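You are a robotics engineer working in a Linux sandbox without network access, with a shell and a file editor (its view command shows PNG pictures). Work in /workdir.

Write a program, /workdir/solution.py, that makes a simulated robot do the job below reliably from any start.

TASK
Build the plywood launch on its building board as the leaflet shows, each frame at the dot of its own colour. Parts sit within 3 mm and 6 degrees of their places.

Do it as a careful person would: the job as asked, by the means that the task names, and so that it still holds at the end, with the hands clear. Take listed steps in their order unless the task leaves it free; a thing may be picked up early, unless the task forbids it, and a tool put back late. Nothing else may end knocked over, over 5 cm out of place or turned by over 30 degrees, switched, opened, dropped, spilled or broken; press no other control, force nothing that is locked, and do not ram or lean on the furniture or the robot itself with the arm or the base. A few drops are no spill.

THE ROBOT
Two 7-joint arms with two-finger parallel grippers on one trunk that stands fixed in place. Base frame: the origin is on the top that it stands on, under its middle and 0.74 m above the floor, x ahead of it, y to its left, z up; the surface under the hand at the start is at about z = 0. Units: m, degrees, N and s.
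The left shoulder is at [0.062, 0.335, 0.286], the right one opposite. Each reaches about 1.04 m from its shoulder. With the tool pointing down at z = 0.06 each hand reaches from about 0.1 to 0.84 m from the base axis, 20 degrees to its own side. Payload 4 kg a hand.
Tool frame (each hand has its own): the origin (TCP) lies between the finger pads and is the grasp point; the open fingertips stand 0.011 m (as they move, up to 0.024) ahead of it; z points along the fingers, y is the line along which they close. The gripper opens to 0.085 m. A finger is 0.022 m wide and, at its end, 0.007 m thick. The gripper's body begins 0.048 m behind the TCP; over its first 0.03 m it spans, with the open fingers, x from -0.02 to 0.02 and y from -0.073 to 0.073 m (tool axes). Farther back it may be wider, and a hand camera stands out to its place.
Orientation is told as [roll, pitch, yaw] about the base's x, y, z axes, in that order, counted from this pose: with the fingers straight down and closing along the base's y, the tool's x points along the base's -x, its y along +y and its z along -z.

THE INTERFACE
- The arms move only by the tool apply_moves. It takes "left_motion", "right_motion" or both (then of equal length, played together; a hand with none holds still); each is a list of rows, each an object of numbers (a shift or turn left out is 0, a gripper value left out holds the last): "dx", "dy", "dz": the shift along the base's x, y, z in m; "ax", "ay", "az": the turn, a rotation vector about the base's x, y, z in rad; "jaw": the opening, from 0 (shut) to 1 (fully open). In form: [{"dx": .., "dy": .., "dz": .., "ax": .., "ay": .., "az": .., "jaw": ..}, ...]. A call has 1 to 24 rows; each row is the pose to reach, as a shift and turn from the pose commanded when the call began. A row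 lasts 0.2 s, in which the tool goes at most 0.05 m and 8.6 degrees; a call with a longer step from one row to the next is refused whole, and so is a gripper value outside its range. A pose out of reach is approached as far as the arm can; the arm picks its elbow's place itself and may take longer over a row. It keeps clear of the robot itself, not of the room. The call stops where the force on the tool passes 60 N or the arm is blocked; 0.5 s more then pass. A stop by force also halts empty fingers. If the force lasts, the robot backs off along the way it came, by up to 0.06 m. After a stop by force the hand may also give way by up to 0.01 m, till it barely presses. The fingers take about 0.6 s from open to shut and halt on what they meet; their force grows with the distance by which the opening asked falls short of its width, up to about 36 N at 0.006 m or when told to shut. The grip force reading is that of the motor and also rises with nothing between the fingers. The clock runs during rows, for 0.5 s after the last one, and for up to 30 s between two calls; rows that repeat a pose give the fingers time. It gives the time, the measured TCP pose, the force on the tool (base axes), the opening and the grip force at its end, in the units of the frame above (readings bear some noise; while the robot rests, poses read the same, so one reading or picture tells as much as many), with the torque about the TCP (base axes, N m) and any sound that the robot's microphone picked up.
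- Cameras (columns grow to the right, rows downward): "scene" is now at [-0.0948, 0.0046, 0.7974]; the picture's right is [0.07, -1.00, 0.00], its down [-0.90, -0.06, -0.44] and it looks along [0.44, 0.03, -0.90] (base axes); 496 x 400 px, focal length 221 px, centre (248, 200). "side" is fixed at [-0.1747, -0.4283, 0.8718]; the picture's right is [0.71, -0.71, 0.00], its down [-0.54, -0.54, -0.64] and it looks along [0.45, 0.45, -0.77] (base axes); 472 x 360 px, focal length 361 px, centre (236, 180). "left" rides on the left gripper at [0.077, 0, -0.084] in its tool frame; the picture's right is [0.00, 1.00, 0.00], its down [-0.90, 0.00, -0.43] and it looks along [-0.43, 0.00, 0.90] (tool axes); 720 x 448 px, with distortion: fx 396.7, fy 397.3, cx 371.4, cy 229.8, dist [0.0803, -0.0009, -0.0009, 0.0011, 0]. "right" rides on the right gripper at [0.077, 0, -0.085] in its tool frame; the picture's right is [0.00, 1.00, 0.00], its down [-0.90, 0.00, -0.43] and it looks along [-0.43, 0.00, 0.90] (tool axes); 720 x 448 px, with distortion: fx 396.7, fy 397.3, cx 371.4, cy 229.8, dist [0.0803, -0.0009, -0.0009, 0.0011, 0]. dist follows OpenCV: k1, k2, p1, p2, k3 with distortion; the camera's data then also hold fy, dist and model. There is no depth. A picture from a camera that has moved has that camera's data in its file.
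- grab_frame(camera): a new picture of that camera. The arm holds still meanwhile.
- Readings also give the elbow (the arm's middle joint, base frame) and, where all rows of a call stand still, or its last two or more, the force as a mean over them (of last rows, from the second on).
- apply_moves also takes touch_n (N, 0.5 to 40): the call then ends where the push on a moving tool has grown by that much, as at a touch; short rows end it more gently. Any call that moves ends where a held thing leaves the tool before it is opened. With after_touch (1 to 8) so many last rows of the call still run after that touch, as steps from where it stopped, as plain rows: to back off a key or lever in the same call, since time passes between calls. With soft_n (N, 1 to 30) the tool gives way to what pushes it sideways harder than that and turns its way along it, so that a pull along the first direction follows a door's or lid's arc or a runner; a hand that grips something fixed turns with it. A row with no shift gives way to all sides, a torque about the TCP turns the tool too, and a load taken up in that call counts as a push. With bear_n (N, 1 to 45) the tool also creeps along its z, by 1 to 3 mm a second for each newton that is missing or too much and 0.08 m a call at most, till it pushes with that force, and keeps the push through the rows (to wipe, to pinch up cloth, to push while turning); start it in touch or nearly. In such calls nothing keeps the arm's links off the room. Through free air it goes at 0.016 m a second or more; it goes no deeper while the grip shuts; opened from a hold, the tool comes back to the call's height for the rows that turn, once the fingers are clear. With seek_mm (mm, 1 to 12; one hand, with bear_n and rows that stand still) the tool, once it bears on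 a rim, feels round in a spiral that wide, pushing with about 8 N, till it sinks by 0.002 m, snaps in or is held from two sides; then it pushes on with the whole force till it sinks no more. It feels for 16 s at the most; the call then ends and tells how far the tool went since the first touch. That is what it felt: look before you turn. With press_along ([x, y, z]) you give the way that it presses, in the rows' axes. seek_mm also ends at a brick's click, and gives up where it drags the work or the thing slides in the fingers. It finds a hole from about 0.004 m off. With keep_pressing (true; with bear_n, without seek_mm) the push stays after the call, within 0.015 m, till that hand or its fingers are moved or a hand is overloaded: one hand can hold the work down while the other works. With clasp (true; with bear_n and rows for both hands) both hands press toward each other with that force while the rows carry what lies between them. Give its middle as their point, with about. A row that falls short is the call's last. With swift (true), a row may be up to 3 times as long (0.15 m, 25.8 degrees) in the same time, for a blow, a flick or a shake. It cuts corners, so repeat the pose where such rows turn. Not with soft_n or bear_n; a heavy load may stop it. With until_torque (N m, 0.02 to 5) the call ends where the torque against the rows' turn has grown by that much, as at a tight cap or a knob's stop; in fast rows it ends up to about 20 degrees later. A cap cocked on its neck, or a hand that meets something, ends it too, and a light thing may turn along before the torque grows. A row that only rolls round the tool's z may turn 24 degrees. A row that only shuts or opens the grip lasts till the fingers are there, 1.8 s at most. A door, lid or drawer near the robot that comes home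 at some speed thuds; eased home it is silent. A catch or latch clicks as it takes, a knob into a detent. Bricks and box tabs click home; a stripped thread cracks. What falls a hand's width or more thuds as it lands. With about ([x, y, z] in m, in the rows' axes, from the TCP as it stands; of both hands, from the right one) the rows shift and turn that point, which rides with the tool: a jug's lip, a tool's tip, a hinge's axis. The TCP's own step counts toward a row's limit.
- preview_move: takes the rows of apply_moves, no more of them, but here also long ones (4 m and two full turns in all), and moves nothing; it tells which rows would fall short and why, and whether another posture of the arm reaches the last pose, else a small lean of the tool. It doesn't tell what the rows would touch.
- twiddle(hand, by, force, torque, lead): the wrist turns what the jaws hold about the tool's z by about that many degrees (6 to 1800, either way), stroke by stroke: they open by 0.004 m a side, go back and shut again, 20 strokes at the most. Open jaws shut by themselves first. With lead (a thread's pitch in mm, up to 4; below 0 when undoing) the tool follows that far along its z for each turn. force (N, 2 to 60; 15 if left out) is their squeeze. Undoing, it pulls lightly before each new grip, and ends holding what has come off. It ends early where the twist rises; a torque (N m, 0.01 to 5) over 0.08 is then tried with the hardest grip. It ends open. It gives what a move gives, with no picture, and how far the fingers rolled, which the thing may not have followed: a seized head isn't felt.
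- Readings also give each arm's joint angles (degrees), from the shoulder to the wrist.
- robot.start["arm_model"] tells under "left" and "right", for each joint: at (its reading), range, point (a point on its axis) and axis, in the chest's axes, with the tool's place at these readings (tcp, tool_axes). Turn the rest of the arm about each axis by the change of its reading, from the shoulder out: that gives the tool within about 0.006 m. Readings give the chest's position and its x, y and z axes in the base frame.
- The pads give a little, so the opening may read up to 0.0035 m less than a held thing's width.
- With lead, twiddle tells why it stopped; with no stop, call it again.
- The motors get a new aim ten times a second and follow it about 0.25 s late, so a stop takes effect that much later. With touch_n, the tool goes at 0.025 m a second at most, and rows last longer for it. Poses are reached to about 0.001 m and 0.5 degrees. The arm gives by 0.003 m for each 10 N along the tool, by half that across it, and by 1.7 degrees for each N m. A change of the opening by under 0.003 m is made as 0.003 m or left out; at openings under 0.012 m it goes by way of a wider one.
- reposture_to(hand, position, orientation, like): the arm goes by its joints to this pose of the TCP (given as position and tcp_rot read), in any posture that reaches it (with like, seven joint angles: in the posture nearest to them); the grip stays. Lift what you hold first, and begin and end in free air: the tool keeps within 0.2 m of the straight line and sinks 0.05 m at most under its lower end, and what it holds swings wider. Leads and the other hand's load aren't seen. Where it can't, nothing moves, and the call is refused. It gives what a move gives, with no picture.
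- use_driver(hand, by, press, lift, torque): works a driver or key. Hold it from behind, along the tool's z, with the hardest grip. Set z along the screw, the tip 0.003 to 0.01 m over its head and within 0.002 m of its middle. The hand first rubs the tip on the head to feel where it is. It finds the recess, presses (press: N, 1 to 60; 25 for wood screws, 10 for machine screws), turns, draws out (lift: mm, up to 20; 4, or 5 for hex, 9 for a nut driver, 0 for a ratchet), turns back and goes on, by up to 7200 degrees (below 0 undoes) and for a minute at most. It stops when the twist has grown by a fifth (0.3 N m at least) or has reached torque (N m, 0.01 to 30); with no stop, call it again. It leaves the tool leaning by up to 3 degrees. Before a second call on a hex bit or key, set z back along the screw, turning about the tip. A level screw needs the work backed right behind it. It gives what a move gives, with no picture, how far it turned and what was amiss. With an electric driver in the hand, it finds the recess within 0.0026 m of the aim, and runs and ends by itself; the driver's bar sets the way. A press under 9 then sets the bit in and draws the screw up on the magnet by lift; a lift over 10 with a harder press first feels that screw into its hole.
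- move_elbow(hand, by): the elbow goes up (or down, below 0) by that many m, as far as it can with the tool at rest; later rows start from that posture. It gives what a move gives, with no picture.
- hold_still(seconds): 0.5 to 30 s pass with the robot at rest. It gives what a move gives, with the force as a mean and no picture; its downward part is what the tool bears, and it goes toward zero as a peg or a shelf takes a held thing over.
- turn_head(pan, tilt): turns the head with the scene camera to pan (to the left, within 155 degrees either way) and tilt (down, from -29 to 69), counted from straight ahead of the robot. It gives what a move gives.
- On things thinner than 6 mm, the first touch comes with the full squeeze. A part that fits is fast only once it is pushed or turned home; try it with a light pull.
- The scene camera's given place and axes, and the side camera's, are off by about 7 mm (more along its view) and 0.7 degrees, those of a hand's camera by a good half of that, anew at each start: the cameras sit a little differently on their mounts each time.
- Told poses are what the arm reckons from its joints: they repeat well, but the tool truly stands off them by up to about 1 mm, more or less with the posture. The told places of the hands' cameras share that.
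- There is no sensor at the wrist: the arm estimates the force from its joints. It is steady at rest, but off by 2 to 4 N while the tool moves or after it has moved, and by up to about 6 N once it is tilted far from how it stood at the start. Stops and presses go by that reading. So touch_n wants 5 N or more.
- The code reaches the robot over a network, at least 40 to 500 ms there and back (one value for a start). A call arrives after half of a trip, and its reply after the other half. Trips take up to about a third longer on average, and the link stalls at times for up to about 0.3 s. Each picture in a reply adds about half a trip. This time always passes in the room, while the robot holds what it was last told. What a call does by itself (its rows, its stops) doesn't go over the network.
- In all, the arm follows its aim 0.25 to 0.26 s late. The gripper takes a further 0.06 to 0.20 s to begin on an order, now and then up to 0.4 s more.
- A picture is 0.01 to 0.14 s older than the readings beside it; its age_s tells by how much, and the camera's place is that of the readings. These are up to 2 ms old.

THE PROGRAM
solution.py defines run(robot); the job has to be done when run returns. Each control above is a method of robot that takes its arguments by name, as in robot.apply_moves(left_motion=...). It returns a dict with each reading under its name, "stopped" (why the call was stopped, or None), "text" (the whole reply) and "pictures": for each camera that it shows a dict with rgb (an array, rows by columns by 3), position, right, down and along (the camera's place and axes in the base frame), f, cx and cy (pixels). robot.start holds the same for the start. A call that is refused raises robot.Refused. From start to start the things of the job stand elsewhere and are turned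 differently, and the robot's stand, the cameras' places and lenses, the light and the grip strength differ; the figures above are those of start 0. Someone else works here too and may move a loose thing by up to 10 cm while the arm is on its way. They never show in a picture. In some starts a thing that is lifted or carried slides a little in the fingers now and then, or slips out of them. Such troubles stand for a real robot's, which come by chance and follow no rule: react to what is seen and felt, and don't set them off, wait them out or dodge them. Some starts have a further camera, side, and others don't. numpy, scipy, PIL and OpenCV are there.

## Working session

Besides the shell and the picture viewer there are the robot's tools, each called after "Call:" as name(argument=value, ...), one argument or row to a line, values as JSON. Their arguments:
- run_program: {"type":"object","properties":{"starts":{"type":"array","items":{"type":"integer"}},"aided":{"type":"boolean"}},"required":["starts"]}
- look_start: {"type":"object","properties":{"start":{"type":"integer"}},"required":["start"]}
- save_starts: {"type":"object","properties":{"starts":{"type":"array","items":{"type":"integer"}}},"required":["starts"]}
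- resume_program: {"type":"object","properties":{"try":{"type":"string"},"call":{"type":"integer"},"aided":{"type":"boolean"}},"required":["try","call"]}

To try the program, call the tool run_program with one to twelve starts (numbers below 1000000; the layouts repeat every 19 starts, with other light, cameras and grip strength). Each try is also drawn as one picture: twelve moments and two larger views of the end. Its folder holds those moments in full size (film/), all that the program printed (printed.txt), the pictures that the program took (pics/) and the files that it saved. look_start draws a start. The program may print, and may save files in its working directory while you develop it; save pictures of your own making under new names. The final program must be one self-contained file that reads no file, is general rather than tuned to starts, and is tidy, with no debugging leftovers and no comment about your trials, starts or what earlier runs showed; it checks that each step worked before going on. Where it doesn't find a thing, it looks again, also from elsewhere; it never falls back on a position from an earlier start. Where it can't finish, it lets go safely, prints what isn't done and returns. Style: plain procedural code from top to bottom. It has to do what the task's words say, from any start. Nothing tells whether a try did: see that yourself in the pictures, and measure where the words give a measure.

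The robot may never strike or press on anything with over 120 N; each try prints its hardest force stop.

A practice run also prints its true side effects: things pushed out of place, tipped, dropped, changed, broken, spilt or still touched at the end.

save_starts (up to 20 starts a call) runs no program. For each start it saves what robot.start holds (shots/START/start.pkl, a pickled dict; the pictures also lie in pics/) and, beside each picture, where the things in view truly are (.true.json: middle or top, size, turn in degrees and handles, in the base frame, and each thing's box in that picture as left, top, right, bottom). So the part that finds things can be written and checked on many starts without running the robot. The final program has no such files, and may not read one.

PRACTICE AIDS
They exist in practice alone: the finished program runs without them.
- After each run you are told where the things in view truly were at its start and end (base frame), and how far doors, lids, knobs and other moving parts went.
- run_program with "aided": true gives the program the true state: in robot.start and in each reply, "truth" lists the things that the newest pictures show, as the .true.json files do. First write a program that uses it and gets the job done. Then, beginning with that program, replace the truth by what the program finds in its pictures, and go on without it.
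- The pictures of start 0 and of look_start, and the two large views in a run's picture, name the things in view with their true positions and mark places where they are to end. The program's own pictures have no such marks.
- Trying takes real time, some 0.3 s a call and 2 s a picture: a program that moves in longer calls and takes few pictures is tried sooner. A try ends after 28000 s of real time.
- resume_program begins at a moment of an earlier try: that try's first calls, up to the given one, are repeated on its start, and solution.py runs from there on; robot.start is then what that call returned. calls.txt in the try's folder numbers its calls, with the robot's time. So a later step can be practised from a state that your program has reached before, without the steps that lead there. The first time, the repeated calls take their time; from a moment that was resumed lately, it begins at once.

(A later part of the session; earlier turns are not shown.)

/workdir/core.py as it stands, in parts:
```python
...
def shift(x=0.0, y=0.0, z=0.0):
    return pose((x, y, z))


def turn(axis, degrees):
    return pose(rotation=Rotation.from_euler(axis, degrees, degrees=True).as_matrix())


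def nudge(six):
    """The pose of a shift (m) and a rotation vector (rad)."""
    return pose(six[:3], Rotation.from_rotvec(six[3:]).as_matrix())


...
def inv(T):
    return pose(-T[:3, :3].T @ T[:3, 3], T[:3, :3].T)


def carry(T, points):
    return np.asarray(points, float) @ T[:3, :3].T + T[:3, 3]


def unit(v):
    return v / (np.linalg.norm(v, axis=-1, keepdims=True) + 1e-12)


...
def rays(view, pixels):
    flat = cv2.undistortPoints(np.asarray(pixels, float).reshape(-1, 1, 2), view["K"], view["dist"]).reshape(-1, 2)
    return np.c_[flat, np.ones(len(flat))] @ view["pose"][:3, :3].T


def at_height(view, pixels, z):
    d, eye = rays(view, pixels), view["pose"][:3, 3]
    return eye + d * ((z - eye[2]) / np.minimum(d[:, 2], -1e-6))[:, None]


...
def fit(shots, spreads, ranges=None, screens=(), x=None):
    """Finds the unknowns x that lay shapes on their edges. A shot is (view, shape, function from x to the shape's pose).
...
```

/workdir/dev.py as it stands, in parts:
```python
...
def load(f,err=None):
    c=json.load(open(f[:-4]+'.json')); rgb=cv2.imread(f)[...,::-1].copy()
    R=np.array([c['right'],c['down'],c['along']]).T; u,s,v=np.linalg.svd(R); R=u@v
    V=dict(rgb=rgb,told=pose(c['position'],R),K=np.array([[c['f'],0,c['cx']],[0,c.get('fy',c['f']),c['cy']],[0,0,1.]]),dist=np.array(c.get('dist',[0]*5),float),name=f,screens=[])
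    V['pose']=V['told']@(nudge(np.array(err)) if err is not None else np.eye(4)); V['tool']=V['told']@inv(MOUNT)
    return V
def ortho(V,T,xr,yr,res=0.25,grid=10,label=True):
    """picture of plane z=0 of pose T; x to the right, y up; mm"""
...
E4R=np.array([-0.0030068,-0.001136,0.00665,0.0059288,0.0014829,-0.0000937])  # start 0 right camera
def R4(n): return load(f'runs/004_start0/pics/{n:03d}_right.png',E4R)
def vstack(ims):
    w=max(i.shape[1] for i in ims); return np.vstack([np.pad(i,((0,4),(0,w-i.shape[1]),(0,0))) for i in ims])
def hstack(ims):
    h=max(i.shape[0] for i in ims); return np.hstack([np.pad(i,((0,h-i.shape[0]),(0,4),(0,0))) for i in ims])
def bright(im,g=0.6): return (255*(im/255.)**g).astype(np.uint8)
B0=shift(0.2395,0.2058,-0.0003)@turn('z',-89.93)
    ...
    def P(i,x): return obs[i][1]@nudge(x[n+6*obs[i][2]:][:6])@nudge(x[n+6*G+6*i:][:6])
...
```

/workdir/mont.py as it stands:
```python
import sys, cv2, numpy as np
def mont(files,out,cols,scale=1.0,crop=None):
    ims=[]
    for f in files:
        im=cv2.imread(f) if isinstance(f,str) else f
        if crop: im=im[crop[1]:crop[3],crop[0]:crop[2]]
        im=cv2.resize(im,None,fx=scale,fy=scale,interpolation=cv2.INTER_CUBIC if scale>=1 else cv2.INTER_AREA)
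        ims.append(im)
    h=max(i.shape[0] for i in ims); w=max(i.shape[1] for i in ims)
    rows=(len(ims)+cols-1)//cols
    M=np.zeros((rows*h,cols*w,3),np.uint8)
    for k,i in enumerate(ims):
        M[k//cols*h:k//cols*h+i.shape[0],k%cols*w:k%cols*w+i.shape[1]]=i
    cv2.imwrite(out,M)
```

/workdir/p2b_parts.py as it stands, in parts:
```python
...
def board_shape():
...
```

View /workdir/view/a.png

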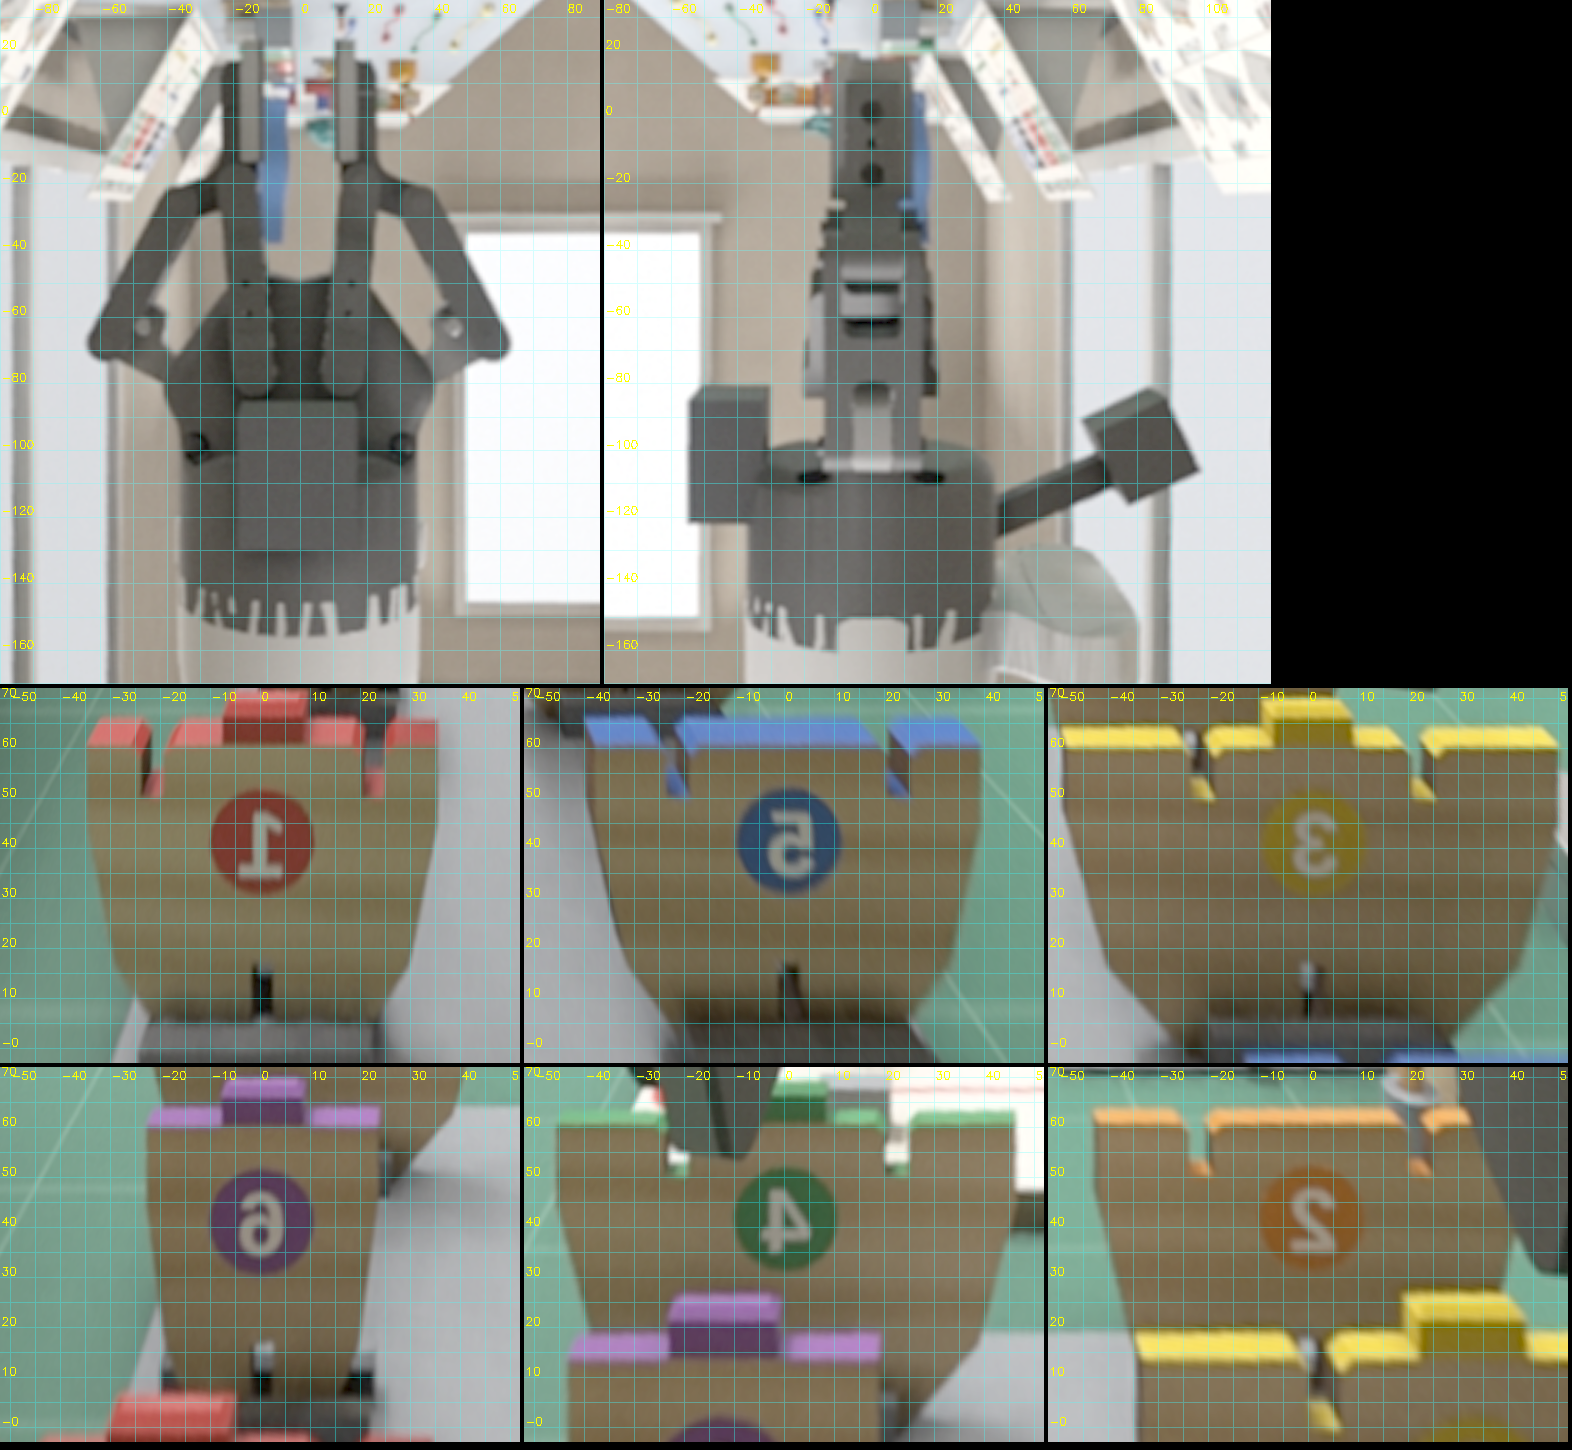

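```bash
cd /workdir; cat >> dev.py <<'E'
E4L=np.array([-0.00067, 0.00087, -0.0066, -0.00041, -0.00243, 0.00033])
def L4(n): return load(f'runs/004_start0/pics/{n:03d}_left.png',E4L)
E
cat > t1.py <<'E'
from dev import *
V=load('runs/005_start0/pics/026_scene.png')
M=board_shape()
x,q,n=fit([(V,M,lambda x:B0@nudge(np.r_[x[:2],0,0,0,x[2]]))],[.02,.02,.02],[.03,.03,.03]); print(x,q,n)
Bs=B0@nudge(np.r_[x[:2],0,0,0,x[2]])
a=ortho(V,Bs,(-520,900),(-420,640),1.0,50)
b=vstack([bright(ortho(R4(9),B0@shift(z=.004),(-20,290),(80,240),0.55,10)),bright(ortho(L4(70),B0@shift(z=.004),(-270,-30),(-70,200),0.5,10))])
cv2.imwrite('view/a.png',hstack([a,b]))
def tri(obs):
    A=np.zeros((3,3));b=np.zeros(3)
    for V,p in obs:
        d=unit(rays(V,[p])[0]);P=np.eye(3)-np.outer(d,d);A+=P;b+=P@V['pose'][:3,3]
    return np.linalg.solve(A,b)
def r3(n): return load(f'runs/003_start0/pics/{n:03d}_right.png',E4R)
def f(u,v,s): return (719-u/s,447-v/s)
print('leaflet top left',carry(inv(B0),tri([(r3(7),f(173,184,2.2)),(r3(4),f(256,128,2.4))])))
print('leaflet top right',carry(inv(B0),tri([(r3(9),f(1316,180,2.2)),(r3(4),f(1386,128,2.4))])))
print('bottom',carry(inv(B0),at_height(r3(4),[f(205,959,2.4),f(1424,965,2.4)],0)))
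print('mast top',carry(inv(B0),tri([(R4(34),(877/1.3,(955-582)/1.3)),(R4(37),((1632-936)/1.3,(990-582)/1.3)),(L4(74),((1600-936)/1.3,528/1.3))])))
print('mast foot',carry(inv(B0),at_height(R4(37),[((1572-936)/1.3,(808-582)/1.3)],0.003)))
E
python3 t1.py
```

```text
[0. 0. 0.] 0.0 0
leaflet top left [-0.13897142  0.45710871  0.26161643]
leaflet top right [0.30532678 0.45359309 0.26224276]
bottom [[-0.13133686  0.28943046  0.0003    ]
 [ 0.29482261  0.28580623  0.0003    ]]
mast top [-0.0154865   0.19001058  0.07812976]
mast foot [[-0.01535608  0.18801227  0.0033    ]]
```

View /workdir/view/a.png

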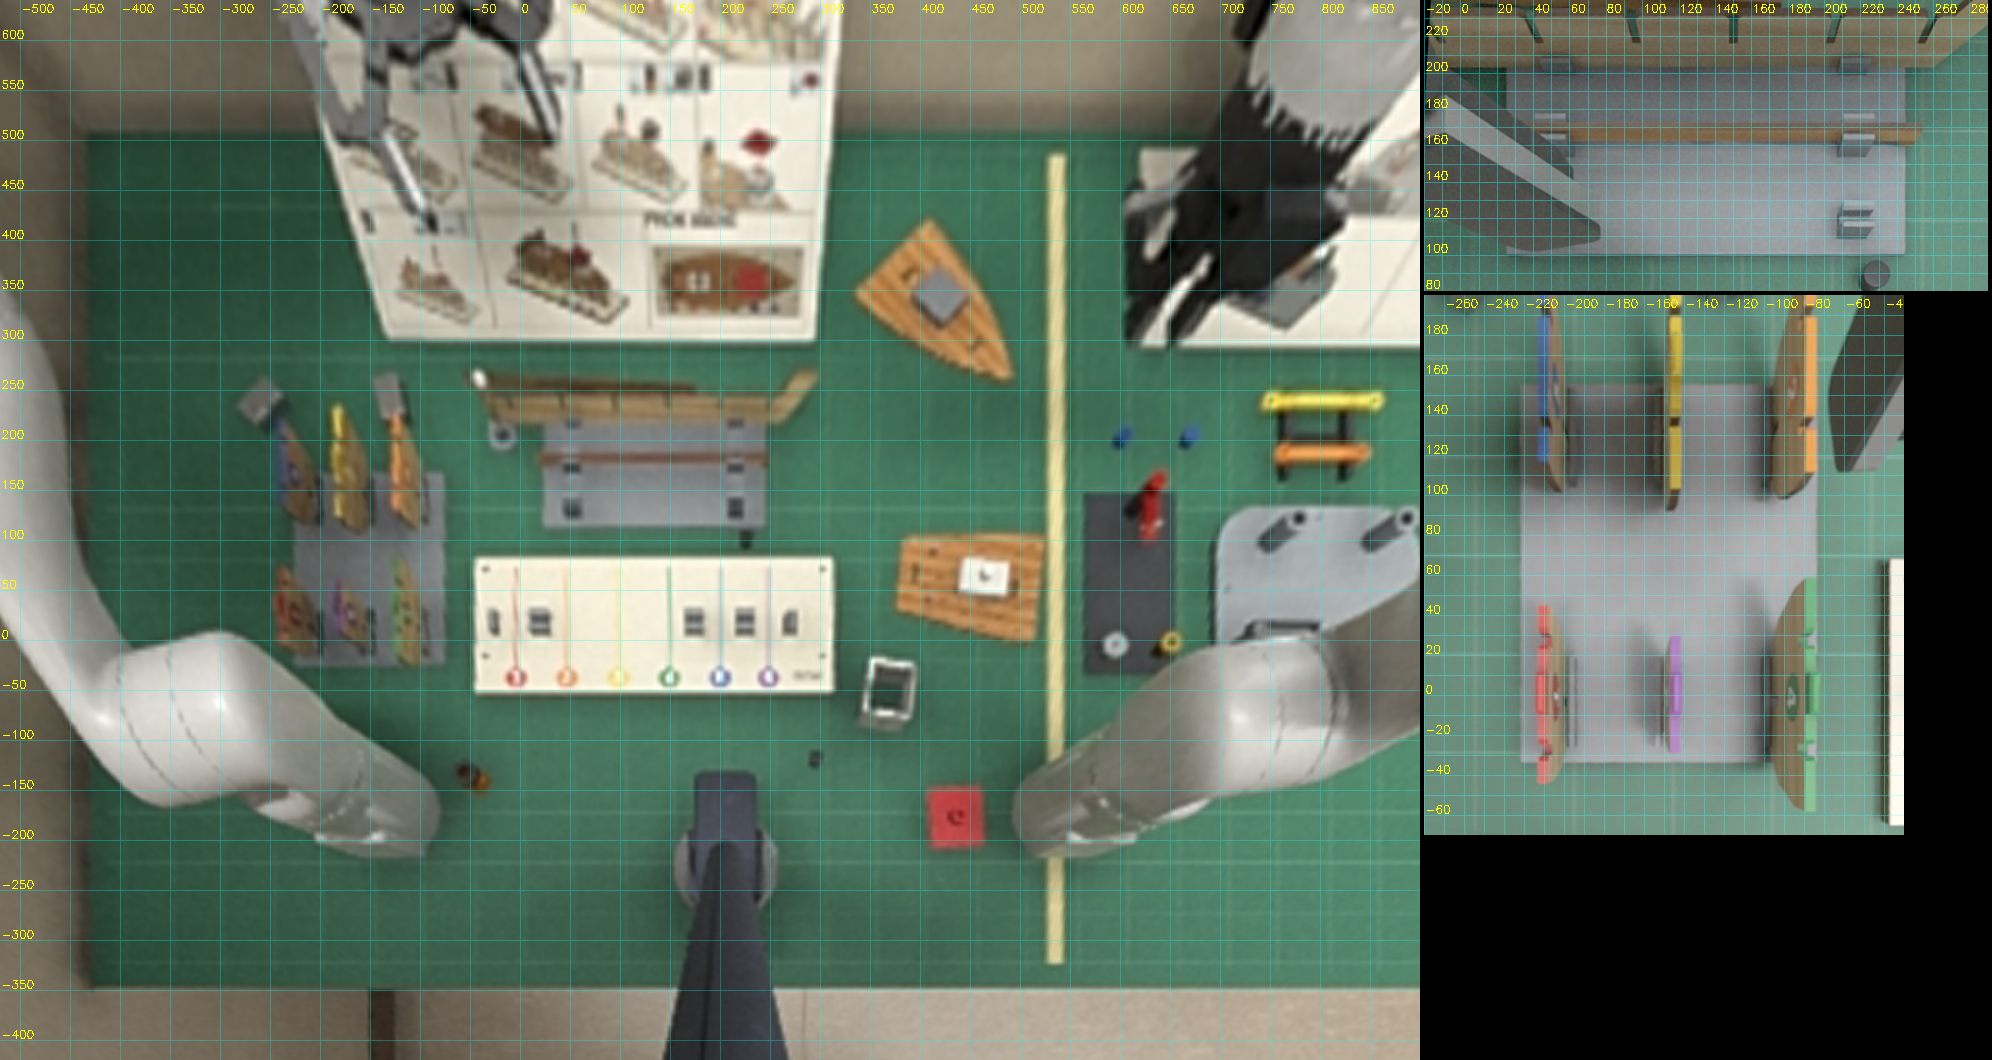

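```bash
cd /workdir
cat > t2.py <<'E'
from core import *
def chain(s,q):
    T=shift(0.06,s*0.33,0.2856); out=[]
    for k,(ax,sg,l,y) in enumerate((('z',-s,0,.0054),('y',1,0.21,.0064),('z',s,.2108,.0064),('y',1,.2084,.0064),('z',s,.106,0),('y',1,.1675,0),('z',s,.142,0))):
        out.append((T[:3,3],sg*T[:3,'xyz'.index(ax)])); T=T@turn(ax,sg*q[k])@shift(0,y,l)
    return out,T@turn('z',180)
def emu(s,q,p,rpy,W=np.ones(7)):
    q=np.array(q,float); _,T0=chain(s,q); R=Rotation.from_euler('xyz',rpy,degrees=True).as_matrix()@np.diag([-1,1,-1.])
    rv=Rotation.from_matrix(R@T0[:3,:3].T).as_rotvec()
    for t in np.linspace(0,1,60):
      for _ in range(2):
        ax,T=chain(s,q); e=np.r_[T0[:3,3]+t*(p-T0[:3,3])-T[:3,3],Rotation.from_matrix(Rotation.from_rotvec(rv*t).as_matrix()@T0[:3,:3]@T[:3,:3].T).as_rotvec()]
        J=np.array([np.r_[np.cross(a,T[:3,3]-o),a] for o,a in ax]).T
        q+=np.degrees(W*(np.linalg.pinv(J*W)@e))
    return q.round(1)
print(chain(1,[23.98, 27.78, 48.68, 85.58, -21.14, 76.19, -153.54])[1].round(4)); print(chain(-1,[41.11, 17.42, -3.36, 81.77, 1.01, 80.81, 135.58])[1].round(4))
print(emu(-1,[54.0, 12.1, 19.0, 104.4, -4.3, 64.2, -33.6],[0.3507, -0.1003, 0.25],[0,0,90]),[65.8, 12.9, 34.1, 104.9, -8.1, 64.5, -119.0])
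print(emu(-1,[41.1, 17.4, -3.4, 81.8, 1.0, 80.8, 135.6],[0.35,-0.05,0.3],[0,0,0]),[40.7, 13.8, -4.0, 91.9, 1.0, 74.2, 135.2])
print(emu(-1,[19.3, 49.5, -62.3, 82.2, 20.3, 78.2, 100.8],[0.1827, 0.0694, 0.1963],[0,0,0]),[35.5, 32.9, -56.6, 100.2, 30.4, 63.7, 77.7])
print(emu(-1,[35.5, 32.9, -56.6, 100.2, 30.4, 63.7, 77.7],[0.2571, 0.17, 0.0766],[0,15.6,0]),[36.4, 60.8, -52.1, 75.6, 31.8, 66.8, 93.8])
print(emu(1,[32.2, 7.8, 46.9, 127.2, -4.1, 58.2, -165.4],[0.2913, 0.4047, 0.1415],[0,-19.4,-80]),[-29.9, 13.7, 11.7, 132.7, -26.6, 47.4, -38.0])
print(emu(-1,[44.9, 59.5, -69.7, 67.0, 47.7, 108.3, 164.0],[0.2611, 0.0697, 0.2018],[0,23.6,0]),[19.3, 49.5, -62.3, 82.2, 20.3, 78.2, 100.8])
E
python3 t2.py
```

```text
[[-1.000e+00 -2.000e-04  2.000e-04  5.130e-01]
 [-2.000e-04  1.000e+00 -1.000e-04  4.083e-01]
 [-2.000e-04 -1.000e-04 -1.000e+00  2.779e-01]
 [ 0.000e+00  0.000e+00  0.000e+00  1.000e+00]]
[[-1.000e+00 -1.000e-03  3.000e-04  3.598e-01]
 [-1.000e-03  1.000e+00  5.000e-04 -1.150e-02]
 [-3.000e-04  5.000e-04 -1.000e+00  3.278e-01]
 [ 0.000e+00  0.000e+00  0.000e+00  1.000e+00]]
[  62.3   14.4   34.4  103.1   -8.9   65.2 -115. ] [65.8, 12.9, 34.1, 104.9, -8.1, 64.5, -119.0]
[ 38.7  13.7  -2.3  92.    0.6  74.3 138.9] [40.7, 13.8, -4.0, 91.9, 1.0, 74.2, 135.2]
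[ 31.2  31.3 -57.9 103.   29.8  62.6  80.3] [35.5, 32.9, -56.6, 100.2, 30.4, 63.7, 77.7]
[ 33.1  60.3 -53.2  78.2  32.5  66.3  94.8] [36.4, 60.8, -52.1, 75.6, 31.8, 66.8, 93.8]
[ -6.   15.9  34.6 133.2 -34.6  49.6 -33.1] [-29.9, 13.7, 11.7, 132.7, -26.6, 47.4, -38.0]
[ 16.   47.8 -62.   85.1  19.1  77.4 103.4] [19.3, 49.5, -62.3, 82.2, 20.3, 78.2, 100.8]
```

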